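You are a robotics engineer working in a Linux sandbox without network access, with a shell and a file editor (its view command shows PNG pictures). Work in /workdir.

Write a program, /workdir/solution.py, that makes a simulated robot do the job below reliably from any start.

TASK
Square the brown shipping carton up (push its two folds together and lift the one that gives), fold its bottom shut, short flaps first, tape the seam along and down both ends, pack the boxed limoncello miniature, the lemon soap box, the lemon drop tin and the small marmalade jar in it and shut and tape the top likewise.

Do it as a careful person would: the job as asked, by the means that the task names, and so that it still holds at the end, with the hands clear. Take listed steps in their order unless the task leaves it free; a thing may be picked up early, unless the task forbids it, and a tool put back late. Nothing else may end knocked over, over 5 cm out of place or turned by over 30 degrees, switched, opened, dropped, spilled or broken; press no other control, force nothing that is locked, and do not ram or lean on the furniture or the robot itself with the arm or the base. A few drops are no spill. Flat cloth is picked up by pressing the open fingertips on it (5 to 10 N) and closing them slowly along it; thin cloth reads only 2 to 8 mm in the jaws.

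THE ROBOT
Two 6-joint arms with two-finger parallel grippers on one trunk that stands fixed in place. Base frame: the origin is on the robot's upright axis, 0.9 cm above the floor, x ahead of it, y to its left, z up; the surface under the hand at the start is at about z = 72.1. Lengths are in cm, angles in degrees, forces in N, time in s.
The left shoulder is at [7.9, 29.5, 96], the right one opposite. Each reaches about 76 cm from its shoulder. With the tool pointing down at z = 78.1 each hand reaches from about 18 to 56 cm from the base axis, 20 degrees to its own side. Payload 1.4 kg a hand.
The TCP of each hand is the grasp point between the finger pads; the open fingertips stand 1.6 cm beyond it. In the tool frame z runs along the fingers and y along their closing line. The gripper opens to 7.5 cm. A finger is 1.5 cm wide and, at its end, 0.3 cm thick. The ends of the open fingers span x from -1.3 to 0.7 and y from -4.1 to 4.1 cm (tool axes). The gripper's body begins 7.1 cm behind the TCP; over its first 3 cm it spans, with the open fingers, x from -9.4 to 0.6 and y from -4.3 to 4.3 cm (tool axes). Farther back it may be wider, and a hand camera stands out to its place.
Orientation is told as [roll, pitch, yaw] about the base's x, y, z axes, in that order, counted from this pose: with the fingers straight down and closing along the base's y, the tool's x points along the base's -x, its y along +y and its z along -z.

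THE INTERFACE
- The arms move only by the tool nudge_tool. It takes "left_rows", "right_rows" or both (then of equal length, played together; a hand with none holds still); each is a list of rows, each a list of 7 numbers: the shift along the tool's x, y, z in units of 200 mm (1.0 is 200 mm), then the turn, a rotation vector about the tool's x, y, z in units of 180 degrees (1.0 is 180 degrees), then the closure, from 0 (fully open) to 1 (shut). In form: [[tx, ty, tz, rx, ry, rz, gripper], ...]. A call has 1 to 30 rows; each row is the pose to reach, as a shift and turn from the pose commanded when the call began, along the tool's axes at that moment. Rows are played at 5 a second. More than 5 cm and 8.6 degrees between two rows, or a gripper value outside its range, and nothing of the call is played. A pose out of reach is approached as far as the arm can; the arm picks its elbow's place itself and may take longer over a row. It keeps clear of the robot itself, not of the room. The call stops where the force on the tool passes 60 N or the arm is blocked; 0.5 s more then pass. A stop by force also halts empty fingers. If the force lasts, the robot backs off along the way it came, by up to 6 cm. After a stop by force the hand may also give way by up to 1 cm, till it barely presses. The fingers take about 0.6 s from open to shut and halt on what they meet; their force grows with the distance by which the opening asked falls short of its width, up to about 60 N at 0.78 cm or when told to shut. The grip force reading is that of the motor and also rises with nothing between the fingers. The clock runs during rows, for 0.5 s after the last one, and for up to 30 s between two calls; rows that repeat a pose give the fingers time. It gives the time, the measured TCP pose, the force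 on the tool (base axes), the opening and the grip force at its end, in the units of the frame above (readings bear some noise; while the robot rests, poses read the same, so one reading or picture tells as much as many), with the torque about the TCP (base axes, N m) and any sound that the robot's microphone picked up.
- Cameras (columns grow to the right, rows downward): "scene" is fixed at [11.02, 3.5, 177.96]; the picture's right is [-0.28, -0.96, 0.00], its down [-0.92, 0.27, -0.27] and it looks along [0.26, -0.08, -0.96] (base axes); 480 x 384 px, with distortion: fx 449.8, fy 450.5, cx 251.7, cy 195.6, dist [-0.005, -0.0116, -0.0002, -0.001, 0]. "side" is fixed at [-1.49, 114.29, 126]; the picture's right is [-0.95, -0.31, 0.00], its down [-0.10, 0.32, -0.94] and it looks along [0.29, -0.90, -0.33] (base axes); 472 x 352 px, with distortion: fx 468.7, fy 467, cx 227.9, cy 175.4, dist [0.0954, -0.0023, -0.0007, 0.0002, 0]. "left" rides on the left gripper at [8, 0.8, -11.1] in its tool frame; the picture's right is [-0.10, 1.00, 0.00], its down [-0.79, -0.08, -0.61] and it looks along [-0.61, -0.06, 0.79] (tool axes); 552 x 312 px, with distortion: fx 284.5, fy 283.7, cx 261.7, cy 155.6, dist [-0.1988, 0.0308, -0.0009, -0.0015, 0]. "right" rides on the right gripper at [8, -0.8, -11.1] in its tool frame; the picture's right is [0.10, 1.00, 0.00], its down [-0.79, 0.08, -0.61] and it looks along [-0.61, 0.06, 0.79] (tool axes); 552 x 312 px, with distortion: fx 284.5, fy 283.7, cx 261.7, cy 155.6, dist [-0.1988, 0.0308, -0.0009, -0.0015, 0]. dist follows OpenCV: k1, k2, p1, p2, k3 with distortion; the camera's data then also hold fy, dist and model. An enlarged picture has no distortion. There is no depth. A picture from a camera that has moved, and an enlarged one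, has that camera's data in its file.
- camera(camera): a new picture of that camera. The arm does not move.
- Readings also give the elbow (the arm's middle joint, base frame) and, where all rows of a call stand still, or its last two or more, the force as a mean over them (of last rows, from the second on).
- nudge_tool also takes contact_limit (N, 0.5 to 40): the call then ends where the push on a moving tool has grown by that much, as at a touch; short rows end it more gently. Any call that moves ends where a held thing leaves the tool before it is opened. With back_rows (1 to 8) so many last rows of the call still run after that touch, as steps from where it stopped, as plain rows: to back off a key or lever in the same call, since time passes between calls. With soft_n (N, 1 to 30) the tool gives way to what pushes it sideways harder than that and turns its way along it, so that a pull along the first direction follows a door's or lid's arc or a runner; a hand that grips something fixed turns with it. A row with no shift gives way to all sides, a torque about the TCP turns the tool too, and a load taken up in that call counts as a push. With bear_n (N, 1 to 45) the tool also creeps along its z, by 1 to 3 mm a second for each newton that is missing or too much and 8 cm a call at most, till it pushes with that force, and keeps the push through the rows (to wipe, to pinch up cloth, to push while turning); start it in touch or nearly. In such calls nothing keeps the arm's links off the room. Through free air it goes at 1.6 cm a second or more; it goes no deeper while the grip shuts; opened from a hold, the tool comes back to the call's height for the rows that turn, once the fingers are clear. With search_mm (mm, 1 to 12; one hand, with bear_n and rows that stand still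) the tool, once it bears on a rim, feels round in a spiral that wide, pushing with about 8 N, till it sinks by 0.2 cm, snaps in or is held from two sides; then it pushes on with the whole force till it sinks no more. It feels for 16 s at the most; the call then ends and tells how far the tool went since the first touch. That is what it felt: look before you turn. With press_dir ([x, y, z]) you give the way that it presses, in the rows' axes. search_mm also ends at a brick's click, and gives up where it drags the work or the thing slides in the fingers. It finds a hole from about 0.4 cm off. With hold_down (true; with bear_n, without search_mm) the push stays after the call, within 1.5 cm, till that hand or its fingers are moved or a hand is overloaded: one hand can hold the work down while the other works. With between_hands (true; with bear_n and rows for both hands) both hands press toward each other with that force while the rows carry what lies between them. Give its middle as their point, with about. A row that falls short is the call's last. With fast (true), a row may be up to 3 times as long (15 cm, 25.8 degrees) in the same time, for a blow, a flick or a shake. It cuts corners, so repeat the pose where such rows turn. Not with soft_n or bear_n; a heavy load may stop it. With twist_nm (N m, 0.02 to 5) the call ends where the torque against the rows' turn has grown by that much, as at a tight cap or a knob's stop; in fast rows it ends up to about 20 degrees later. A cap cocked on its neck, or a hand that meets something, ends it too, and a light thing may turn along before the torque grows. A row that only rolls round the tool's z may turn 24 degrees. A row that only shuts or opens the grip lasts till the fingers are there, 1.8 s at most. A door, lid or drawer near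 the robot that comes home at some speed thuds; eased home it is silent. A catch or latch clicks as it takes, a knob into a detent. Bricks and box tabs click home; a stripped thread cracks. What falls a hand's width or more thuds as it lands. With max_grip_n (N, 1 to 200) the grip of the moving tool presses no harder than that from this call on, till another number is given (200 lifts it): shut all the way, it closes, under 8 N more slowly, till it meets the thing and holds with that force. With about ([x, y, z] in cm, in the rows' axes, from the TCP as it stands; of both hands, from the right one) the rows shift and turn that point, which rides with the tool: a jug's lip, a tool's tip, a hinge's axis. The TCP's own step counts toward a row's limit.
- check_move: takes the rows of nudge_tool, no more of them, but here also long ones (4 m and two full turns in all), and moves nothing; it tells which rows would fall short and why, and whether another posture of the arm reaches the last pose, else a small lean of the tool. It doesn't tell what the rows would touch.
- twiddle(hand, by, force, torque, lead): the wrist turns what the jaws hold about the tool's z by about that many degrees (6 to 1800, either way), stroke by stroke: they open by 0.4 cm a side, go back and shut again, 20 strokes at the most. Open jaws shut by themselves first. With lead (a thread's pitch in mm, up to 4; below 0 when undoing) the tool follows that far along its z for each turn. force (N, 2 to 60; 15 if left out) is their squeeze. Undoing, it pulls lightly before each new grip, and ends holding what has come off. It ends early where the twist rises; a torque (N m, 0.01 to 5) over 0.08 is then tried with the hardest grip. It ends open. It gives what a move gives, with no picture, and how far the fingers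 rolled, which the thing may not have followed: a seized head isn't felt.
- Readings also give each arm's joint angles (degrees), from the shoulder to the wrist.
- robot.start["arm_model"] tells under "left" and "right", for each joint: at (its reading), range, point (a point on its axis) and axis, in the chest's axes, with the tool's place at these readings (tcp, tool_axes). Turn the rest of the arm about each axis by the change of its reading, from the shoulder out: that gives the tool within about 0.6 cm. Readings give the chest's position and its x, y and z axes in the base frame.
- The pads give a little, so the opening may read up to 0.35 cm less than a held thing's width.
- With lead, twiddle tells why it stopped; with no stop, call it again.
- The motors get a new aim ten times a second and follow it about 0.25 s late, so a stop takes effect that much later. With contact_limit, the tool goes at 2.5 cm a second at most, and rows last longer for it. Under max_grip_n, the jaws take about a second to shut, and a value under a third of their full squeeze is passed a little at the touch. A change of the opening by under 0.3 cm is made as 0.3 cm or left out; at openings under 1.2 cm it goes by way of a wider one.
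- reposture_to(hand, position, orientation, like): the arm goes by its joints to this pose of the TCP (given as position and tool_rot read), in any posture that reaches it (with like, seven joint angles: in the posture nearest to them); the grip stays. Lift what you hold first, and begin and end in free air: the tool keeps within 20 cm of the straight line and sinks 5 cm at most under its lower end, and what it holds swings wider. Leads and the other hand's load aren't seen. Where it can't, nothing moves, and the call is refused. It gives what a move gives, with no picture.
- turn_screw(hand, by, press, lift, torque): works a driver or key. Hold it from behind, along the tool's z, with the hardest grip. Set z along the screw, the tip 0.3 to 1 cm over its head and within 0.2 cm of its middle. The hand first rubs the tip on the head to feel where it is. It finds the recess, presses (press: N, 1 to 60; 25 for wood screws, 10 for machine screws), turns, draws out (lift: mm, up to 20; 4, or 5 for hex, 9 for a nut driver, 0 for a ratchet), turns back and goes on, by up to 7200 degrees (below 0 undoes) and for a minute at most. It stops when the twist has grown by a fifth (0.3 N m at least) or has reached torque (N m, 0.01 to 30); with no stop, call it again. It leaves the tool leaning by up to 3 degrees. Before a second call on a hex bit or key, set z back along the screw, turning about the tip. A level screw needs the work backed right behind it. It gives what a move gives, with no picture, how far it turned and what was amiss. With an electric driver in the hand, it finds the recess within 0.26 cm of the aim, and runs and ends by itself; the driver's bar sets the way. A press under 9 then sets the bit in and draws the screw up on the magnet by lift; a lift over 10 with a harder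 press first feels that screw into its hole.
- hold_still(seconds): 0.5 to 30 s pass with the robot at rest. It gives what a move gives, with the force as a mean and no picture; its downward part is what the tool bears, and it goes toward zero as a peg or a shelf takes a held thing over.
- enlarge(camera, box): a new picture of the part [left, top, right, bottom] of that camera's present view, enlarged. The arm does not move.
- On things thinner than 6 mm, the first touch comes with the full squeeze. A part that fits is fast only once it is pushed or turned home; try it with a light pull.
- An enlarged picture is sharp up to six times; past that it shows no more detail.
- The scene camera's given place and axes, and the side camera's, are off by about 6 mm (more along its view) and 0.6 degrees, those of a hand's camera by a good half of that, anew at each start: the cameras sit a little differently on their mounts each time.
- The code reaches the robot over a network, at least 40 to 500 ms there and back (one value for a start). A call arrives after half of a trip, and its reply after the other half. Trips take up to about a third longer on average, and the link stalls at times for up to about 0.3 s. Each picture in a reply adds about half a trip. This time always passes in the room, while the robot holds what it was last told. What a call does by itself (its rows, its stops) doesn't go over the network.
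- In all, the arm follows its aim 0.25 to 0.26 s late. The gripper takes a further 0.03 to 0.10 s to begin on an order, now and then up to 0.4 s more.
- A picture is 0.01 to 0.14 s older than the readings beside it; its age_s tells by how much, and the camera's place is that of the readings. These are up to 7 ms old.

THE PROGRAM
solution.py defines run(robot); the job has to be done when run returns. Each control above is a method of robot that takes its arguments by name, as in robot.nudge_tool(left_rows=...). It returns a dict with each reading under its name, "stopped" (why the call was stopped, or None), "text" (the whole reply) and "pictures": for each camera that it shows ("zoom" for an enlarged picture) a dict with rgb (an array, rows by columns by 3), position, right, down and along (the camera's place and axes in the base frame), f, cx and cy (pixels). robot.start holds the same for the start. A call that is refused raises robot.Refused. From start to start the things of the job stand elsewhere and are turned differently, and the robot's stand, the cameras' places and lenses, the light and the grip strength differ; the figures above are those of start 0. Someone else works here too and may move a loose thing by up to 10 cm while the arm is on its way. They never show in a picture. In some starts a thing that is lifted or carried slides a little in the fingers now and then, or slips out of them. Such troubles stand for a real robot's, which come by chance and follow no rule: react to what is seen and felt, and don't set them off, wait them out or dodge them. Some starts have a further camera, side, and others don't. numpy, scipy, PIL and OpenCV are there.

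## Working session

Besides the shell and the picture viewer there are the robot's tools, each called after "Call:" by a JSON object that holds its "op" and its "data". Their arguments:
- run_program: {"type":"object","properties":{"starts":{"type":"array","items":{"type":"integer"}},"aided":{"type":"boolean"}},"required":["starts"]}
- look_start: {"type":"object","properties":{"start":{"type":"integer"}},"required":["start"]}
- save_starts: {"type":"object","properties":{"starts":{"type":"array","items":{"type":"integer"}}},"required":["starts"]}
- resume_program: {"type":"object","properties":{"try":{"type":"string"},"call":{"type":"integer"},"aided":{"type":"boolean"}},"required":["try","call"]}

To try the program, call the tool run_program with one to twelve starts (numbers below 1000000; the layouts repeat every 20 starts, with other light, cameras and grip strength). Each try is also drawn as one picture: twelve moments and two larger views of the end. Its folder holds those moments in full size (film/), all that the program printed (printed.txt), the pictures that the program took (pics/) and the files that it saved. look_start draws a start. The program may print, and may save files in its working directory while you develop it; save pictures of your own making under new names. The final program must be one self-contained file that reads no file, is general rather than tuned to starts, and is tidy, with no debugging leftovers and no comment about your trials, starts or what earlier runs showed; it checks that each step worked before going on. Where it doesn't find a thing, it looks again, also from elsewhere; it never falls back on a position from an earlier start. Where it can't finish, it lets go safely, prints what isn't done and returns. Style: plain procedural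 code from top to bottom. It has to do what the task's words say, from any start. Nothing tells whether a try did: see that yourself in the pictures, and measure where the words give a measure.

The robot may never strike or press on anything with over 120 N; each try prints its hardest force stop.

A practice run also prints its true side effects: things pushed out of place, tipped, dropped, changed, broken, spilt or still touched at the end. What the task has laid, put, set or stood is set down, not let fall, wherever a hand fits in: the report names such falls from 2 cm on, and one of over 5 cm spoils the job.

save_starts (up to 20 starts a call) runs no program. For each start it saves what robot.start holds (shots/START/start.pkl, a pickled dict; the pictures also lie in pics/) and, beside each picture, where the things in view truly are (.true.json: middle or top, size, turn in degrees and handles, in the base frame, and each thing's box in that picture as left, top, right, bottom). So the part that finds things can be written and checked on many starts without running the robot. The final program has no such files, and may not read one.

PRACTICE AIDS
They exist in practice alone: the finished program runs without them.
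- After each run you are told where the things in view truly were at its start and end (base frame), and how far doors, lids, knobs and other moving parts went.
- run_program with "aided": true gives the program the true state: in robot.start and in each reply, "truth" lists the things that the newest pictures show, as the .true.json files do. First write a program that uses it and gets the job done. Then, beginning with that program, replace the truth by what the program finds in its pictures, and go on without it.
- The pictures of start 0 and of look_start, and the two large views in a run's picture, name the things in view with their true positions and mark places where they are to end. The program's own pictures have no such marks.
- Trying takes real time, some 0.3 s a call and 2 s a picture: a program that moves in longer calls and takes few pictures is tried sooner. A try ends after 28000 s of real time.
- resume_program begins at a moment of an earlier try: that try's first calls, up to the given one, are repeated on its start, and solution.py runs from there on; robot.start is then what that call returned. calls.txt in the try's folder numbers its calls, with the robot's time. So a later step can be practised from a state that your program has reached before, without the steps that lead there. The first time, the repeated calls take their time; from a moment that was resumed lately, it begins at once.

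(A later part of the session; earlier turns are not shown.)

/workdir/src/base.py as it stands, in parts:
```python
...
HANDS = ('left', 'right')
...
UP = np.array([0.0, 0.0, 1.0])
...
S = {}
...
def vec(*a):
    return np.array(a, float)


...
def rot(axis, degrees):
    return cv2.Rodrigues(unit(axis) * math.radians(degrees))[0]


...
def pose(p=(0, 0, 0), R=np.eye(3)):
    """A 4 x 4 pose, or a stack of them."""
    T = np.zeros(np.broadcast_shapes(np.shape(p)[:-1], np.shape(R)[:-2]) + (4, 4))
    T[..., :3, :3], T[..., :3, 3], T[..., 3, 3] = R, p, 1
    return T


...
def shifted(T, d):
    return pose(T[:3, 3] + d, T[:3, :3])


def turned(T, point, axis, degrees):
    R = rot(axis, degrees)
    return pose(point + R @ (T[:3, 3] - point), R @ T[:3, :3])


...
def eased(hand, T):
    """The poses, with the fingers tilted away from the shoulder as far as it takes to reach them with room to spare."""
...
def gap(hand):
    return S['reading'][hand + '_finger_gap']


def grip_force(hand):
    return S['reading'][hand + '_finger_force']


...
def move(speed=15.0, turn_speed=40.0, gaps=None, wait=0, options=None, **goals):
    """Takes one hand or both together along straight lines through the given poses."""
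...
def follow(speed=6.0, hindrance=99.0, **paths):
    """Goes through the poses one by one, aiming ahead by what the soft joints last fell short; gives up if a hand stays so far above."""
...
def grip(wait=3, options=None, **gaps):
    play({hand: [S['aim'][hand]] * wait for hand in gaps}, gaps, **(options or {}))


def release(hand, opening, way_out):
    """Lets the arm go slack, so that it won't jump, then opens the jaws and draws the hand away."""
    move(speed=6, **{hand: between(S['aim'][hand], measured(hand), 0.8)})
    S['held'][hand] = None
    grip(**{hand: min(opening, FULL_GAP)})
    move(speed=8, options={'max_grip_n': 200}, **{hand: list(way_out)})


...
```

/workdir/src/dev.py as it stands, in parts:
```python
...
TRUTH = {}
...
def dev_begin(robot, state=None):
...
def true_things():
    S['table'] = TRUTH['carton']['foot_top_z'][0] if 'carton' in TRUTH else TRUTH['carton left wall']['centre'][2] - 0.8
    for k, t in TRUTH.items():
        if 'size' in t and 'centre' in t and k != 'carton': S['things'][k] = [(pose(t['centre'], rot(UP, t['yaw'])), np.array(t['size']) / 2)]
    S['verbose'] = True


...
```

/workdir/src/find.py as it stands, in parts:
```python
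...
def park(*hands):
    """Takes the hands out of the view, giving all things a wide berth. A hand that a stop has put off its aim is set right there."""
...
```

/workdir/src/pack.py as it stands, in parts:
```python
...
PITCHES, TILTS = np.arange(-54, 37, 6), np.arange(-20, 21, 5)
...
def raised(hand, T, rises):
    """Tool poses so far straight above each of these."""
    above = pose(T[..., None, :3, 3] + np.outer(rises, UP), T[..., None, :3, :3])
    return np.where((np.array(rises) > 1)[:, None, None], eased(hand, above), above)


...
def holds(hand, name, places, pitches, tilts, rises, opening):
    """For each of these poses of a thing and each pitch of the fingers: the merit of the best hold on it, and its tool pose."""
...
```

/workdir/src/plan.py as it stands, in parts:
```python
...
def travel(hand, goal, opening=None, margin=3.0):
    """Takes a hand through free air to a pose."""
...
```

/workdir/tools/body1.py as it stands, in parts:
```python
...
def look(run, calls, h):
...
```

```bash
cd /workdir; cat src/pack.py
```

```text
# ---------------------------------------------------------------- packing

BERTHS = {'limoncello': (-2.6, -4.0), 'soap box': (-5.5, 1.3), 'jar': (1.9, 1.3), 'tin': (-5.0, 1.0)}
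STURDY = ('jar', 'tin')
PITCHES, TILTS = np.arange(-54, 37, 6), np.arange(-20, 21, 5)


def berth(name):
    """Where in the carton a thing is to lie; the end under the right flap stays free, so that this flap can be creased."""
    K, (along, across) = S['carton'], BERTHS[name]
    level = S['sizes']['soap box'][2] if name == 'tin' else 0
    return pose(at(K, (along, BOARD + level - HEIGHT / 2, across)), rot(UP, heading(K[:3, 0])))


def over_carton(point, margin):
    return (np.abs(at(inv(S['carton']), point)[::2]) < vec(LENGTH, WIDTH) / 2 + margin).all()


def raised(hand, T, rises):
    """Tool poses so far straight above each of these."""
    above = pose(T[..., None, :3, 3] + np.outer(rises, UP), T[..., None, :3, :3])
    return np.where((np.array(rises) > 1)[:, None, None], eased(hand, above), above)


def fitting_opening(name):
    """The widest opening with which the fingers fit in between a box and its neighbours."""
    width = S['sizes'][name][1]
    room = room_for(S['poses'][name], grid_of((-2, 0, 2), (-width / 2, width / 2), 2), 99, name, 'board')
    return FULL_GAP if name in STURDY else min(width + max(room - 0.3, 1.1), FULL_GAP)


def holds(hand, name, places, pitches, tilts, rises, opening):
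    """For each of these poses of a thing and each pitch of the fingers: the merit of the best hold on it, and its tool pose."""
    length, width, height = S['sizes'][name]
    grid = np.stack(np.meshgrid(pitches, tilts, range(0, 360, 15 if length == width else 180), indexing='ij'), -1).reshape(-1, 3)
    R = FINGERS_DOWN @ Rotation.from_euler('yxz', grid, degrees=True).as_matrix()
    tip = np.maximum(min(height - 2.8, 1.3), 0.6 + np.abs(R[:, 2, 1]) * opening / 2)
    overlap = height - tip - np.abs(R[:, 2, 1]) * width / 2
    liking = 3 * np.minimum(overlap - 1.8, 0) - np.abs(grid[:, 0] - 15) / 200 + np.minimum(grid[:, 0] + 20, 0) / 12
    liking -= (grid[:, 1] / 10) ** 2 if opening > width + 1 else np.abs(grid[:, 1]) / 20
    T = np.array(places)[:, None] @ pose(np.outer(tip, UP) - R @ TIP + (R @ vec(0.5, 0, 1.1)) * vec(1, 1, 0), R)
    merit = merits(hand, raised(hand, T.reshape(-1, 4, 4), rises), enough=1.5, opening=opening, boxes=boxes_but(name), touching=True, partner=False)
    merit = (merit.reshape(T.shape[:2]) + liking).reshape(len(places), len(pitches), -1)
    return merit.max(2), np.take_along_axis(T.reshape(*merit.shape, 4, 4), merit.argmax(2)[..., None, None, None], 2)[:, :, 0]


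def best_transfer(hand, name, places, bonus=0.0):
    """The best way for a hand to take a thing to one of these places: merit, the place, and the tool poses at both ends."""
    takes, starts = holds(hand, name, [S['poses'][name]], PITCHES, TILTS, (0, 3, 7), fitting_opening(name))
    many = len(places) > 1
    able = np.argsort(-takes[0])[:4 if many else None]
    puts, ends = holds(hand, name, places, PITCHES[able], (-10, 0, 10) if many else TILTS, (0, 5, 10), S['sizes'][name][1] + 1)
    merit = np.minimum(takes[:, able], puts) + 0.2 * (takes[:, able] + puts) + np.reshape(bonus, (-1, 1))
    i, k = np.unravel_index(merit.argmax(), merit.shape)
    if S.get('verbose'): print('  ', name, hand, 'take %.1f put %.1f pitch %d' % (takes[0, able[k]], puts[i, k], PITCHES[able[k]]))  #dev
    return merit[i, k], places[i], starts[0, able[k]], ends[i, k]


def staging_places(name):
    """Free places for a thing, and how well the right hand could pack it from each."""
    length, width, _ = S['sizes'][name]
    spots = grid_of(range(24, 60, 3), range(-24, 12, 3), range(0, 1 if length == width else 180, 20))
    spots = spots[(np.linalg.norm(spots[:, :2] - FEET['right'][:2], axis=1) < 53) & (np.linalg.norm(spots[:, :2] - FEET['left'][:2], axis=1) < 64)]
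    places, rim = bench_pose(spots), outline(-S['sizes'][name] / 2, S['sizes'][name] / 2)
    room = room_for(places, rim, -1, name, 'board')
    board, half = S['things']['board'][0]
    off_board = box_distance(np.array([at(G, rim) for G in places]), (board, half + 9 * UP))
    places[:, :3, 3] = [underlay(G[:3, 3]) for G in places]
    free = (room > 1.5) & ((off_board.min(1) > 1.5) | (off_board.max(1) < -0.5))
    pitches = PITCHES[np.argsort(-holds('right', name, [berth(name)], PITCHES, TILTS, (0, 5, 10), width + 1)[0][0])[:3]]
    ease = holds('right', name, places[free], pitches, [0], (0, 7), FULL_GAP)[0].max(1) + 0.1 * np.minimum(room[free], 4)
    best = np.argsort(-ease)[:150]
    return places[free][best], 2 * np.minimum(ease[best] - 1.6, 0)


def set_down(hand, name, place, T):
    way = raised(hand, T, (19, 14, 10, 7, 4.5, 2, 0.6, -0.1) if over_carton(place[:3, 3], 0) else (6, 2, 0.6, -0.1))
    if name == 'jar' and over_carton(place[:3, 3], 0):
        way[:-2, :3, 3] += S['carton'][:3, 0]
    travel(hand, way[0])
    follow(**{hand: way})
    print('gap %.2f' % gap(hand), end=' '); dbg('at', hand, TIP, place)  #dev
    note_thing(name, place)
    release(hand, gap(hand) + 1.2, way[-3::-1])


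def squeeze(hand, width):
    """Closes on a light box again and again, each time a hair further, since the force limit alone is passed at the touch."""
    gently = {'max_grip_n': 4.5}
    for opening in np.arange(1.11 * width + 3.2 * abs(measured(hand)[2, 1]), 0.9 * width, -0.055):
        grip(1, gently, **{hand: opening + 0.55})
        grip(1, **{hand: opening})
        if grip_force(hand) > 1.6:
            break
    grip(3, gently, **{hand: 0})


def transfer(hand, name, place, start, end, wary):
    """Takes a thing up and sets it down elsewhere; tells whether it did."""
    (length, width, height), G = S['sizes'][name], S['poses'][name]
    travel(hand, eased(hand, shifted(start, 4 * UP) @ pose((0, 0, -4))), FULL_GAP)
    if not see_close(hand, name) and wary:
        return False
    start, G = S['poses'][name] @ inv(G) @ start, S['poses'][name]
    grip(1, **{hand: fitting_opening(name)})
    astride = follow(hindrance=1.3, **{hand: raised(hand, start, (6, 3.5, 0, 0))})
    if astride and name in STURDY:
        grip(wait=7, options={'max_grip_n': 12}, **{hand: 0})
    elif astride:
        squeeze(hand, width)
    print('   grip %.2f/%.0f' % (gap(hand), grip_force(hand)), end=' '); dbg('at', hand, TIP, S['poses'][name], ' ')  #dev
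    if not (astride and 0.75 < gap(hand) / width < 1.2 + 0.3 * (name in STURDY)):
        release(hand, FULL_GAP, raised(hand, start, (3, 7)))
        return False
    del S['things'][name]
    S['taken'] = hand, name, G, start
    S['held'][hand] = np.array([(*at(inv(start) @ G, (x * (length - width) / 2, 0, height / 2)), 0.6 * width) for x in (-1, 0, 1)])
    move(speed=8, **{hand: list(raised(hand, start, (3, 7)))})
    set_down(hand, name, place, end)
    return True


def shoves(name):
    """For each way to push a thing low on its side: the thing's poses, and the places of the fingertip."""
    G, size = S['poses'][name], S['sizes'][name]
    for turn in range(0, 360, 30 if size[0] == size[1] else 90):
        F, (depth, span) = G @ pose(R=rot(UP, turn)), size[:2] if turn % 180 == 0 else size[1::-1]
        for offset, distance in itertools.product([0.01] + [span / 2 - 1.4, 1.4 - span / 2] * int(span > 7), (2.5, 4, 6)):
            pivot = -size[:2] @ size[:2] / 14.5 / offset
            way = [turned(F, at(F, (0, pivot, 0)), UP, math.degrees(t * distance / (pivot - offset))) for t in (0, 0, 0, 0.5, 1, 1)]
            yield np.array(way) @ inv(F) @ G, [at(T, (-depth / 2 - off, offset, z)) for T, off, z in zip(way, (1.4, 1.4, 0.3, 0.3, 0.3, 1), (6, 1, 1, 1, 1, 6))]


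def shove(name):
    """A fingertip pushes or turns a thing, if it can be taken better after that; tells whether it did."""
    size, (ways, points) = S['sizes'][name], map(np.array, zip(*shoves(name)))
    places = np.array([ways[0, 0], *ways[:, -1]])
    ease = np.max([np.maximum(holds(hand, name, places, PITCHES, TILTS, (0, 7), FULL_GAP)[0].max(1),
                              -np.linalg.norm(places[:, :3, 3] - FEET[hand], axis=1) / 3) for hand in HANDS], 0)
    gain = ease[1:] - ease[0] + np.minimum(room_for(ways[:, -1], outline(-size / 2, size / 2), -1, name, 'board') - 0.5, 0)
    turns, plans = slanted(range(0, 360, 15), range(8, 66, 8), range(0, 360, 30)), []
    for i, hand in itertools.product(np.argsort(-gain)[:10], HANDS):
        paths = placed(points[i], turns)
        k, merit = choose(hand, paths, gain[i], 1, opening=0.1, touching=True, partner=False, boxes=boxes_but(name) + [(ways[i] @ pose(size * UP / 2), size / 2)])
        plans.append((merit, hand, paths[k], ways[i, -1]))
    merit, hand, path, goal = max(plans, key=lambda plan: plan[0])
    print('   shove', name, hand, '%.1f' % merit, fm(goal[:2, 3] - ways[0, 0, :2, 3]), '%.0f' % apart(goal, ways[0, 0])[1])  #dev
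    if merit < 1.6:
        return False
    travel(hand, path[0], 0.1)
    follow(4, **{hand: path[1:]})
    note_thing(name, goal)
    return True


def find_fallen(name):
    """Finds a thing that has slipped out of a hand; tells whether it lies in the carton."""
    hand = S['taken'][0]
    below = at(measured(hand), TIP)
    release(hand, S['sizes'][name][1] + 1.2, raised(hand, measured(hand), (3, 6)))
    if over_carton(below, -2):
        return True
    note_thing(name, pose(underlay(below)))
    try:
        see_thing(name, 28)
    except Failed:
        if not over_carton(below, 5):
            raise
        return True
    return False


def pack_thing(name):
    """The right hand packs a thing; if it can't take it well where it lies, the thing is first laid elsewhere."""
    for attempt in range(8):
        see_carton()
        for neighbour in (good for good in GOODS if good in S['poses'] and good != name):
            glance_at(neighbour)
        see_thing(name)
        hand, (merit, *plan) = 'right', best_transfer('right', name, [berth(name)])
        direct = merit > -0.1 - 0.3 * attempt
        if not direct:
            places, ease = staging_places(name)
            hand, (merit, *plan) = max(((h, best_transfer(h, name, places, ease)) for h in HANDS), key=lambda way: way[1][0])
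        try:
            if merit < -0.8 - 0.3 * attempt and shove(name):
                continue
            if transfer(hand, name, *plan, attempt < 3) and direct:
                look('right'); true_good(name, True)  #dev
                return
        except Slipped:
            if find_fallen(name):
                return
    raise Failed('the %s cannot be packed' % name)


def pack_goods():
    stand_carton('top')
    flaps = [(wall, 'top') for wall in SHORT]
    for _ in range(2):
        if max(S['folds'].get(flap, 0) for flap in flaps) > -12:
            push_flaps(SHORT, 'top', -55)
            see_carton(flaps=flaps)
    shift_carton('top', free_place(vec(43, -28, -80), (4, 4, 8)))
    for name in BERTHS:
        if name in S['poses']:
            pack_thing(name)
            S['poses'].pop(name)
            S['things'].pop(name, None)
```

```bash
cd /workdir; cat tools/wid1.py; echo ------; cat exp/g4.py; echo -----; cat src/spot.py
```

```text
"""limoncello's size by vision against truth and jaw readings"""
__name__='x'; exec(open('/workdir/tools/gun10.py').read())
import re
def fine(v,G,parts,name='limoncello'):
    ss=np.arange(0.9,1.111,0.015); sc=np.array([match(v,name,parts,G[:3,3],0.5,0.05,heading(G[:3,0])+np.array([-1.,0,1]),[s])[0] for s in ss])
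    k=np.clip(sc.argmax(),3,len(ss)-4); p=np.polyfit(ss[k-3:k+4],sc[k-3:k+4],2); return -p[1]/2/p[0],sc.max()
for d in sorted(glob.glob('/workdir/runs/%s_start*'%sys.argv[1])):
    P,a,b=pics_by_call(d); log=pickle.load(open(d+'/log.pkl','rb')); o=[]; L=0
    txt=open(d+'/log.txt').read(); g=lambda n:re.findall('close %s.*\n(?:.*\\] .*\n)*?   grip (\\S+) at (.)'%n,txt)
    for f in sorted(glob.glob(d+'/close_*')):
        vc,name,before,T,z=pickle.load(open(f,'rb'))
        if name!='limoncello': continue
        n=int(f[-8:-4]); m=max(k for k in P if k<n); L=T['boxed limoncello miniature']['size'][0]
        state_at(d,m,log); TRUTH.update(T)
        for v in (pic(P[m]),refresh(vc)):
            sc,G,parts=spot(v,name,[before[:3,3]],3); s,sc=fine(v,G,parts)
            o.append('%s%d %.2f %+.1f%%'%(v['owner'][0],[k is parts for k in LOOKS[name][1:]].index(True),sc,100*(s*11.4/L-1)))
    if L: print(d[-3:],'w %.2f'%(L/3),' '.join(a+b for a,b in g('limoncello')),'soap',' '.join('%.2f%s'%(float(a[:4])*.76,b) for a,b in g('soap box')),'|',', '.join(o),flush=True)
------
#use base plan see spot find survey square handle tape close pack main dev
SEE_LEGS = False
def run(robot):
    robot = dev_begin(robot); S['verbose'] = 0; park(*HANDS); look(); true_things(); S['verbose'] = 0
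    import io, contextlib
    name = 'boxed limoncello miniature'; rng = np.random.default_rng(1)
    t = TRUTH[name]; size = np.array(t['size']); G = pose(np.array(t['centre']) - size[2] / 2 * UP, rot(UP, t['yaw'] + 90 * (size[1] > size[0])))
    S['sizes'][name] = vec(size[:2].max(), size[:2].min(), size[2]); S['poses'][name] = G; width = size[:2].min()
    ways = [(h, *holds(h, name, [G], PITCHES, TILTS, (0, 3, 7), 6)) for h in HANDS]
    hand, m, T = max(((h, np.minimum(m[0], 0) - np.abs(PITCHES - 6) / 40 + 0.5 * (h == 'right'), T) for h, m, T in ways), key=lambda x: x[1].max())
    start = shifted(T[0, m.argmax()], 0.5 * UP); print(hand, width, PITCHES[m.argmax()])
    travel(hand, eased(hand, shifted(start, 7 * UP)), 6.5)
    follow(**{hand: raised(hand, start, (6, 3.5, 0, 0))}); A = S['aim'][hand]; rows = []; touch = width + 0.1
    st = lambda: '%.2f/%.1f%s' % (gap(hand), grip_force(hand), 'C' * ('crack' in S.pop('heard', '')))
    for i in range(30):
        with contextlib.redirect_stdout(io.StringIO()):
            B = turned(turned(A, A[:3, 3], UP, rng.uniform(-3, 3)), A[:3, 3], G[:3, 0], rng.uniform(-6, 6))
            move(gaps={hand: width + 1.5}, options={'max_grip_n': 200}, **{hand: B}); o = []
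            for opening in np.arange(width + 0.42 + rng.uniform(0, 0.07), 0.85 * width, -0.06):
                grip(1, {'max_grip_n': 4.5}, **{hand: opening + 0.55}); c = S['robot'].n
                grip(1, **{hand: opening})
                if grip_force(hand) > 0.7: o.append('%.2f:' % opening + st() + 'S' * (S['robot'].n - c > 1))
                if grip_force(hand) > 3.3: break
            if i % 2: grip(**{hand: 0}); o.append('>' + st())
            move(speed=8, **{hand: shifted(B, 2 * UP)}); o.append('^' + st())
            move(speed=8, **{hand: B})
        rows.append(' '.join(o)); open('log.txt', 'w').write('\n'.join(rows) + '\n')
    release(hand, 6, raised(hand, start, (3, 7))); park(hand)
-----
# ---------------------------------------------------------------- knowing things by their looks

GOODS = {'limoncello': vec(11.4, 3.8, 3.8), 'soap box': vec(7.9, 5.0, 3.0), 'tin': vec(5.6, 5.6, 3.0), 'jar': vec(5.2, 5.2, 4.1)}
SQUARE, ROUND = CUBE[::2, :2], np.array([toward(a)[:2] for a in range(0, 360, 15)])
GREY, WOOD, CARD, WHITE, INK = (150, 150, 150), (195, 160, 120), (180, 140, 95), (235, 232, 220), (160, 165, 190)
SHEET_SLOPE = rot((1, 0, 0), 62)
GUN_STANCES = [placed(height * UP, rot((0, -1, 0), pitch) @ rot((1, 0, 0), spin), 2.9 * UP)
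               for spin, pitch, height in ((0, 0, 2.9), (90, 6.5, 5.9), (180, 4.5, 2.9), (270, 11.7, 5.45))]


def prism(colour, shape, x, y, length, width, *heights):
    return colour, np.array([(x + a * length / 2, y + b * width / 2, z) for a, b in shape for z in heights])


def lemon(x, y, z, size):
    leaves = [((75, 125, 65), *leaf) for leaf in ((-1, 1, 1, 0.55), (-1.13, -0.13, 0.55, 0.9), (0.43, 0.7, 0.9, 0.55), (0.6, 0.3, 0.35, 0.75))]
    return [prism(colour, ROUND, x + size * a, y + size * b, size * length, size * width, z)
            for colour, a, b, length, width in leaves + [((228, 202, 60), 0, 0, 1.15, 1.6)]]


def faces(name, shape, sides, rim, border, motif, words):
    """How one of the goods may look: with its label up, with that lost in glare, upside down, and on its side."""
    length, width, z = GOODS[name]
    body = prism(sides, shape, 0, 0, length, width, 0, z)
    label = [prism(WHITE, shape, 0, 0, length - 2 * border, width - 2 * border, z), prism(INK, SQUARE, *words, z), *lemon(*motif[:2], z, motif[2])]
    fallen = [(colour, points[:, (0, 2, 1)] + (0, -z / 2, width / 2)) for colour, points in (body, prism(rim, shape, 0, 0, length, width, z - 1, z))]
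    return [[body, prism(rim, shape, 0, 0, length, width, z), *label], [body, prism((255, 255, 255), shape, 0, 0, length - 0.4, width - 0.4, z)],
            [body], fallen]


def gun_faces():
    """How the tape gun looks in each of its stances."""
    handle, blade = prism((45, 80, 135), SQUARE, -12.3, -2.75, 13, 2.6, 1.6, 4.2), prism((120, 88, 62), ROUND, 9.2, -3.5, 1.8, 2.2, 1, 5)
    tape, roller = prism((150, 92, 42), ROUND, 0, 0, 10.9, 10.9, 0.7, 5.5), prism((45, 45, 48), ROUND, 10.6, -6.15, 2.4, 2.4, 1, 5.5)
    outer, inner = ([prism((195, 120, 55), ROUND, 0, 0, 10.9, 10.9, z), prism((52, 90, 145), ROUND, 0, 0, 7.6, 7.6, z)] for z in (5.5, 0.7))
    plate = GREY, np.array([(-7.3, 1.3, 0), (2.5, 1.3, 0), (10.8, -6.2, 0), (-7.3, -4.2, 0)])
    edge = [handle, roller, ((175, 108, 50), blade[1]), ((175, 108, 50), tape[1])]
    looks = [handle, blade, tape, *outer, roller], edge, [handle, blade, tape, *inner, roller, plate], edge
    return [[(colour, at(T, points)) for colour, points in parts] for T, parts in zip(GUN_STANCES, looks)]


LOOKS = {  # the size of a search cell, and for each look the painted parts from below up
    'limoncello': (0.25, *faces('limoncello', SQUARE, (50, 62, 115), (70, 90, 165), 0.2, (-3.45, -0.15, 1), (1.45, 0, 6.1, 0.8))),
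    'soap box': (0.25, *faces('soap box', SQUARE, (150, 128, 50), (232, 205, 80), 0.2, (-2.2, -0.2, 1.33), (1.05, 0, 4.2, 1.1))),
    'tin': (0.25, *faces('tin', ROUND, (48, 92, 55), (62, 128, 75), 0.56, (0.3, 0.43, 1), (0, -1.16, 2.7, 0.5))),
    'jar': (0.25, *faces('jar', ROUND, (175, 112, 45), (210, 172, 90), 0.6, (0.26, 0.4, 0.9), (0, -1, 2.4, 0.45))),
    'gun': (0.5, *gun_faces()),
    'flat carton': (1, [prism(CARD, SQUARE, 0, 0, LENGTH + WIDTH, HEIGHT + 2 * FLAP, 1), *lemon(1.4, -0.6, 1, 2.9),
                        prism((135, 112, 118), SQUARE, 10.2, 0.8, 12, 1.8, 1)]
                    + [prism((70, 55, 40), SQUARE, -3.3, y, 0.6, FLAP, 1) for y in (-8.8, 8.8)]),
    'board': (1, [prism(WOOD, SQUARE, 0, 0, 19, 28, 0.85)]),
    'leaflet': (1, [(colour, points @ SHEET_SLOPE.T) for colour, points in [prism((175, 175, 170), SQUARE, 0, 15, 42, 30, 0)] + [
        prism((110, 88, 62), ROUND, x, y, 9.4, width, 0) for x in (-15, -5, 5, 15) for y, width in ((19, 10), (6.3, 7.5))]])}


def tints(rgb):
    return np.log(cv2.GaussianBlur(np.asarray(rgb, np.float32), (0, 0), 0.7) + 20) @ np.float32([[0.2, 1, 0], [0.2, -1, 1], [0.2, 0, -1]])


def likeness(image, seen, pattern, mask):
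    """The correlation of a pattern with the seen part of an image, at each place."""
    pattern = (pattern - pattern[mask > 0].mean(0)) * mask[..., None]
    energy, count = (pattern ** 2).sum(-1), sum_over(seen, mask) + 1
    ours, theirs = np.dstack([sum_over(seen, pattern[..., c]) for c in range(3)]), sum_over(image, mask)
    common = sum(sum_over(image[..., c], pattern[..., c]) for c in range(3)) - (ours * theirs).sum(-1) / count
    spreads = sum_over(seen, energy) - (ours ** 2).sum(-1) / count, sum_over((image ** 2).sum(-1), mask) - (theirs ** 2).sum(-1) / count
    return common / np.sqrt((0.85 * spreads[0] + 0.25 * energy.sum()) * (spreads[1] + 0.05 * energy.sum()))


def match(view, name, parts, middle, reach, cell, yaws, scales):
    """Paints a thing as the view would show it, and slides that over the view; gives the best likeness, its pose and the parts."""
    ground = WOOD if name in GOODS and middle[2] > S['table'] + 0.4 else GREY
    level, eye = middle + parts[-1][1][:, 2].mean() * UP, view['pose'][:3, 3]
    size = int(1.2 * max(np.linalg.norm(points, axis=1).max() for _, points in parts) / cell) + 5
    steps = np.arange(-size - int(reach / cell), size + int(reach / cell) + 1) * cell
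    grid = level + np.stack(np.meshgrid(steps, steps, 0.0), -1)[:, :, 0]
    pixels = project(view, grid)[0]
    seen = (sample(view['hidden'], pixels, 1) == 0).astype(np.float32)
    soft = cv2.GaussianBlur(view['rgb'], (0, 0), 0.4 * cell * view['focal'][0] / np.linalg.norm(level - eye))
    image, best = tints(sample(soft, pixels, 128)) * seen[..., None], (-1, pose(middle), parts)
    for yaw in yaws:
        for scale in scales:
            pattern, mask = np.full((2 * size + 1, 2 * size + 1, 3), ground, np.uint8), np.zeros((2 * size + 1,) * 2, np.uint8)
            for colour, points in parts:
                rays = at(pose(middle, scale * rot(UP, yaw)), points) - eye
                outline = cv2.convexHull((16 * (size + (eye + rays * (level - eye)[2] / rays[:, 2:] - level)[:, :2] / cell)).round().astype(np.int32))
                cv2.fillConvexPoly(pattern, outline, colour, cv2.LINE_8, 4)
                cv2.fillConvexPoly(mask, outline, 1, cv2.LINE_8, 4)
            mask = ndimage.distance_transform_edt(mask == 0) * cell <= 2.5 * LOOKS[name][0]
            score = likeness(image, seen, tints(pattern), mask.astype(np.float32)) * (np.linalg.norm(grid - level, axis=-1) <= reach)
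            if score.max() > best[0]:
                best = score.max(), pose(grid.reshape(-1, 3)[score.argmax()] - level + middle, rot(UP, yaw)), parts
    return best


def spot(view, name, middles, reach, yaws=range(0, 360, 10)):
    """Seeks a thing round points of its support; gives how like it the best find is (1 at most), its pose and its look."""
    (cell, *looks), finds = LOOKS[name], []
    doubts = (0, 0.1, 0.12, 0.17) if name in GOODS else (0, 0.02, 0.02, 0.02) if 'lost at' in S else [0]
    for parts, doubt in zip(looks, doubts):
        G = max((match(view, name, parts, middle, reach, cell, yaws, [1]) for middle in middles), key=lambda find: find[0])[1]
        for step, scales in [(3, (0.95, 1, 1.05))] if name in GOODS else [(3, [1]), (0.8, [1])]:
            score, G, _ = match(view, name, parts, G[:3, 3], 4 * cell, cell / 3, heading(G[:3, 0]) + step * np.arange(-3, 4), scales)
        finds.append((score - doubt, G, parts))
        if score - doubt > 0.68:
            break
    return max(finds, key=lambda find: find[0])
```

```bash
cd /workdir; cat src/base.py | sed -n '/^def play/,$p'
```

```text
def play(paths, gaps=None, **options):
    """Plays tool poses (base frame, five a second)."""
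    count = max(len(p) for p in paths.values())
    gaps = {hand: (gaps or {}).get(hand, S['gap'][hand]) for hand in paths}
    paths = {hand: within_reach(hand, path)[np.minimum(np.arange(count), len(path) - 1)] for hand, path in paths.items()}
    for first in range(0, count, 30):
        aims, rows = {hand: path[first:first + 30] for hand, path in paths.items()}, {}
        for hand, aim in aims.items():
            steps = inv(S['sent'][hand]) @ as_read(hand, aim)
            closure = np.full(len(aim), np.clip(1 - gaps[hand] / FULL_GAP, 0, 1))
            rows[hand + '_rows'] = np.column_stack([steps[:, :3, 3] / 20, rotvec(steps[:, :3, :3]) / 180, closure]).tolist()
        if arms_apart(*(aims.get(hand, S['aim'][hand]) for hand in HANDS)).min() < 8 and falls_short(S['robot'].check_move(**rows)):
            raise Failed('the arms would meet')
        for hand, aim in aims.items():
            S['aim'][hand], S['sent'][hand], S['gap'][hand] = aim[-1], as_read(hand, aim[-1]), gaps[hand]
        reply = note(S['robot'].nudge_tool(**rows, **options))
        if reply['stopped'] or falls_short(reply):
            for hand in paths:
                S['aim'][hand], S['sent'][hand] = measured(hand), read_pose(hand)
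                if not reply['stopped']:
                    take_bearings(hand)
            if "robot's body" in reply['text'] and S['leeway'] < 2.5:
                S['leeway'] += 0.5
            elif 'left the tool' not in reply['text']:
                raise Failed('a hand met something')
            check_loads()
            done = first + min(np.linalg.norm(aim - S['aim'][hand], axis=(1, 2)).argmin() for hand, aim in aims.items())
            return move(wait=2, **{hand: list(path[done:]) for hand, path in paths.items()})
        check_loads()


def move(speed=15.0, turn_speed=40.0, gaps=None, wait=0, options=None, **goals):
    """Takes one hand or both together along straight lines through the given poses."""
    goals = {hand: g if isinstance(g, list) else [g] for hand, g in goals.items()}
    paths = {hand: [] for hand in goals}
    last = {hand: S['aim'][hand] for hand in goals}
    for k in range(max(len(g) for g in goals.values())):
        ends = {hand: g[min(k, len(g) - 1)] for hand, g in goals.items()}
        lengths = [apart(last[hand], ends[hand]) for hand in goals]
        n = max(1, *(math.ceil(max(d * 5 / speed, a * 5 / turn_speed) - 1e-6) for d, a in lengths))
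        for hand in goals:
            paths[hand] += [between(last[hand], ends[hand], (i + 1) / n) for i in range(n)]
        last = ends
    for hand in goals:
        paths[hand] += [last[hand]] * wait
    play(paths, gaps, **(options or {}))


def follow(speed=6.0, hindrance=99.0, **paths):
    """Goes through the poses one by one, aiming ahead by what the soft joints last fell short; gives up if a hand stays so far above."""
    lag = {hand: np.zeros(6) for hand in paths}
    for step in zip(*paths.values()):
        move(speed, **{hand: within_range(hand, solve_arm(hand, T)[0] + lag[hand]) for hand, T in zip(paths, step)})
        for hand, T in zip(paths, step):
            lag[hand] = np.clip(solve_arm(hand, S['aim'][hand])[0] - solve_arm(hand, measured(hand))[0], -MOST_LAG, MOST_LAG)
            if measured(hand)[2, 3] > T[2, 3] + hindrance:
                return False
    return True


def grip(wait=3, options=None, **gaps):
    play({hand: [S['aim'][hand]] * wait for hand in gaps}, gaps, **(options or {}))


def release(hand, opening, way_out):
    """Lets the arm go slack, so that it won't jump, then opens the jaws and draws the hand away."""
    move(speed=6, **{hand: between(S['aim'][hand], measured(hand), 0.8)})
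    S['held'][hand] = None
    grip(**{hand: min(opening, FULL_GAP)})
    move(speed=8, options={'max_grip_n': 200}, **{hand: list(way_out)})


def begin(robot):
    S.clear()
    S['robot'] = robot
    note(robot.start)
    S['offsets'], S['shifts'] = dict.fromkeys(HANDS, np.zeros(6)), dict.fromkeys(HANDS, np.zeros(3))
    S['mounts'] = {camera: np.eye(4) for camera in HANDS + ('scene',)}
    S['sent'] = {hand: read_pose(hand) for hand in HANDS}
    S['aim'] = {hand: measured(hand) for hand in HANDS}
    S['gap'] = {hand: FULL_GAP for hand in HANDS}
    S['held'] = {hand: None for hand in HANDS}
    S.update(things={}, poses={}, sizes={}, looks={}, folds={}, table=BENCH_HEIGHT, taped=None, slippery=False, leeway=1.6)
```

```bash
cd /workdir; cat src/dev.py | head -120; cat exp/all.py
```

```text
# ---------------------------------------------------------------- development aids
import pickle, time, os
np.set_printoptions(precision=2, suppress=True, linewidth=200)
TRUTH = {}


class Spy:
    def __init__(self, robot):
        self.r = robot; self.start = robot.start; self.Refused = robot.Refused; self.n = 0; self.log = []; self.hardest = ''
        self.keep(robot.start)
    def keep(self, reply):
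        for t in reply.get('truth') or []:
            TRUTH[t['name'].replace('brown shipping ', '')] = dict(t, call=self.n)
    def __getattr__(self, name):
        def call(**k):
            self.n += 1
            reply = getattr(self.r, name)(**k)
            self.keep(reply)
            if 'left_position' in reply and 'aim' in S:
                self.log.append((self.n, {k: v for k, v in reply.items() if k not in ('pictures', 'text')}, dict(S['aim'])))
                if len(self.log) % 5 == 0 or 'out of reach' in reply['text']: pickle.dump(self.log, open('log.pkl', 'wb'))
            if name == 'check_move' and (falls_short(reply) or not S.get('checked')): S['checked'] = 1; print('   check', reply['text'][:300].replace('\n', ' | '))
            if name in ('nudge_tool', 'hold_still', 'reposture_to'):
                extra = [l for l in reply['text'].split('\n') if not l.startswith(('stops so far', 'clock', 'left_', 'right_', 'chest', 'left joints', 'right joints', 'heard: rip')) and not (l.startswith('hardest') and l == self.hardest)]
                self.hardest = next((l for l in reply['text'].split('\n') if l.startswith('hardest')), self.hardest)
                if extra: print('   [%d]' % self.n, ' | '.join(extra))
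            return reply
        return call


def force(hand):
    return np.array(S['reading'][hand + '_force'], float)


def show(tag, *hands):
    for h in hands or HANDS:
        M, A = measured(h), S['aim'][h]
        print('[%d] %s %s' % (S['robot'].n, tag, h[0]), fm(M[:3, 3]), 'err', fm(M[:3, 3] - A[:3, 3]), 'rot', fm(rotvec(M[:3, :3] @ A[:3, :3].T), 0), 'F', fm(force(h), 0), 'gap', gap(h))


def raw_project(c, P):
    d = np.asarray(P, float) - c['position']
    z = d @ c['along']
    return vec(c['cx'] + c['f'] * (d @ c['right']) / z, c['cy'] + c['f'] * (d @ c['down']) / z), z


def peek(cam, centre, radius):
    c = S['cams'][cam]
    (u, v), z = raw_project(c, centre)
    h, w = c['shape']
    a = min(c['f'] * radius / z, w / 2); b = a * h / w
    u = np.clip(u, a, w - a); v = np.clip(v, b, h - b)
    return S['robot'].enlarge(camera=cam, box=[int(u - a), int(v - b), int(u + a), int(v + b)])['pictures']['zoom']


def tstate(tag='', gun=False):
    n = S['robot'].n
    out = []
    for k, t in TRUTH.items():
        if t['call'] != n: continue
        if k == 'carton' or (gun and k == 'blue tape gun'): out.append('%s %s yaw %g tilt %s' % (k, fm(t['centre']), t.get('yaw'), t.get('tilt')))
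        elif 'now' in t and abs(t['now']) > 1.0 and k not in ('carton back wall',): out.append('%s=%g' % (''.join(w[0] if i else w[:2] for i, w in enumerate(k.split()[1:3])), t['now']))
    print('[%d] %s truth:' % (n, tag), '; '.join(out))


def checkpoint(name):
    note(S['robot'].hold_still(seconds=0.5))
    pickle.dump(({k: v for k, v in S.items() if k not in ('robot', 'whole')}, TRUTH, S['robot'].n), open('ck_%s.pkl' % name, 'wb'))
    print('CHECKPOINT', name, 'call', S['robot'].n, 'clock', S['reading']['clock'])


def dev_begin(robot, state=None):
    spy = Spy(robot)
    if state and robot.start['clock'] > 0:
        import base64, zlib
        s, t, n = min((pickle.loads(zlib.decompress(base64.b64decode(x))) for x in state), key=lambda c: abs(c[0]['reading']['clock'] - robot.start['clock']))
        S.clear(); S.update(s); TRUTH.update(t); spy.n = n; S['robot'] = spy; S.setdefault('taped', None); S.setdefault('shifts', dict.fromkeys(HANDS, np.zeros(3))); S.setdefault('slippery', False); S.setdefault('leeway', 1.6); S.setdefault('looks', {})
        note(robot.start)
    else:
        begin(spy)
        S['cams'] = {k: dict({a: b for a, b in p.items() if a != 'rgb'}, shape=p['rgb'].shape[:2]) for k, p in robot.start['pictures'].items()}
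    S['verbose'] = 1; S['legs'] = SEE_LEGS
    return spy


def carton0():
    t = TRUTH['carton']
    return pose([t['centre'][0], t['centre'][1], t['foot_top_z'][0]], rot(UP, t['yaw']))


def tip(p, R, off=(0, 0, 1.6)):
    return pose(np.asarray(p, float) - R @ np.asarray(off, float), R)


def chk(hand, Ts):
    r = [solve_arm(hand, T) for T in (Ts if isinstance(Ts, list) else [Ts])]
    k = int(np.argmin([a[1] for a in r]))
    if r[k][1] < 3: print('!! reach', hand, k, r[k][0], round(r[k][1], 1))
    return Ts


def fm(v, n=1):
    return '(' + ' '.join('%.*f' % (n, a) for a in np.ravel(v)) + ')'


def lean(d, t):
    return unit(d) * math.sin(math.radians(t)) - UP * math.cos(math.radians(t))





def gun0():
    t = TRUTH['blue tape gun']
    return pose([t['centre'][0], t['centre'][1], t['foot_top_z'][0]], rot(UP, t['yaw'])) @ pose((3.8, 0.93, 0))


def true_carton(tag=None):
    """(K, angle, folds) from the newest truth."""
    if not TRUTH: return
#use base plan see spot find survey square handle tape close pack main dev
whole_job = run
SEE_LEGS = True
def run(robot):
    import sys, contextlib
    with open('log.txt', 'w', buffering=1) as f, contextlib.redirect_stdout(f):
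        try: whole_job(robot)
        except Exception as e: print('CRASH', repr(e), whence(e))
    lines = open('log.txt').read().split('\n')
    print('\n'.join(l[:150] for l in lines if l.startswith(('Trouble', 'CRASH', 'Not done', 'The carton'))))
```

```bash
cd /workdir; cat > exp/g5.py <<'E'
#use base plan see spot find survey square handle tape close pack main dev
SEE_LEGS = False
def run(robot):
    robot = dev_begin(robot); S['verbose'] = 0; park(*HANDS); look(); true_things(); S['verbose'] = 0
    import io, contextlib
    name = 'boxed limoncello miniature'; rng = np.random.default_rng(1)
    t = TRUTH[name]; size = np.array(t['size']); G = pose(np.array(t['centre']) - size[2] / 2 * UP, rot(UP, t['yaw'] + 90 * (size[1] > size[0])))
    S['sizes'][name] = vec(size[:2].max(), size[:2].min(), size[2]); S['poses'][name] = G; width = size[:2].max() / 3
    ways = [(h, *holds(h, name, [G], PITCHES, TILTS, (0, 3, 7), 6)) for h in HANDS]
    hand, m, T = max(((h, np.minimum(m[0], 0) - np.abs(PITCHES - 6) / 40 + 0.5 * (h == 'right'), T) for h, m, T in ways), key=lambda x: x[1].max())
    cap = (4.5, 7.5, 200)[int(round(10 * t['centre'][0])) % 3]
    start = shifted(T[0, m.argmax()], 0.5 * UP); print(hand, '%.2f' % width, PITCHES[m.argmax()], cap)
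    travel(hand, eased(hand, shifted(start, 7 * UP)), 6.5)
    follow(**{hand: raised(hand, start, (6, 3.5, 0, 0))}); A = S['aim'][hand]; rows = ['cap %g width %.2f' % (cap, width)]
    st = lambda: '%+.2f/%.1f%s' % (gap(hand) - width, grip_force(hand), 'C' * ('crack' in S.pop('heard', '')))
    for i in range(14):
        with contextlib.redirect_stdout(io.StringIO()):
            tilt = rng.uniform(-6, 6) * (1 if i < 10 else 2.3); under = (0.12, 0.17, 0.22)[i % 3]
            B = turned(turned(A, A[:3, 3], UP, rng.uniform(-3, 3)), A[:3, 3], G[:3, 0], tilt)
            move(gaps={hand: width + 1.8}, options={'max_grip_n': 200}, **{hand: B}); c = S['robot'].n
            grip(3, {'max_grip_n': cap}, **{hand: width - under}); o = ['t%+3.0f u%.2f' % (tilt, under), st()]
            move(speed=8, **{hand: shifted(B, 2 * UP)}); o.append('^' + st())
            move(speed=8, wait=3, **{hand: shifted(B, 3 * UP)}); o.append('^' + st())
            move(speed=8, **{hand: B}); o.append('v' + st() + 'S' * (S['robot'].n - c - 4))
            grip(**{hand: width + 1.8})
        rows.append(' '.join(o)); open('log.txt', 'w').write('\n'.join(rows) + '\n')
    release(hand, 6, raised(hand, start, (3, 7))); park(hand)
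E
python3 tools/build.py exp/g5.py
```

```text
(no output)
```

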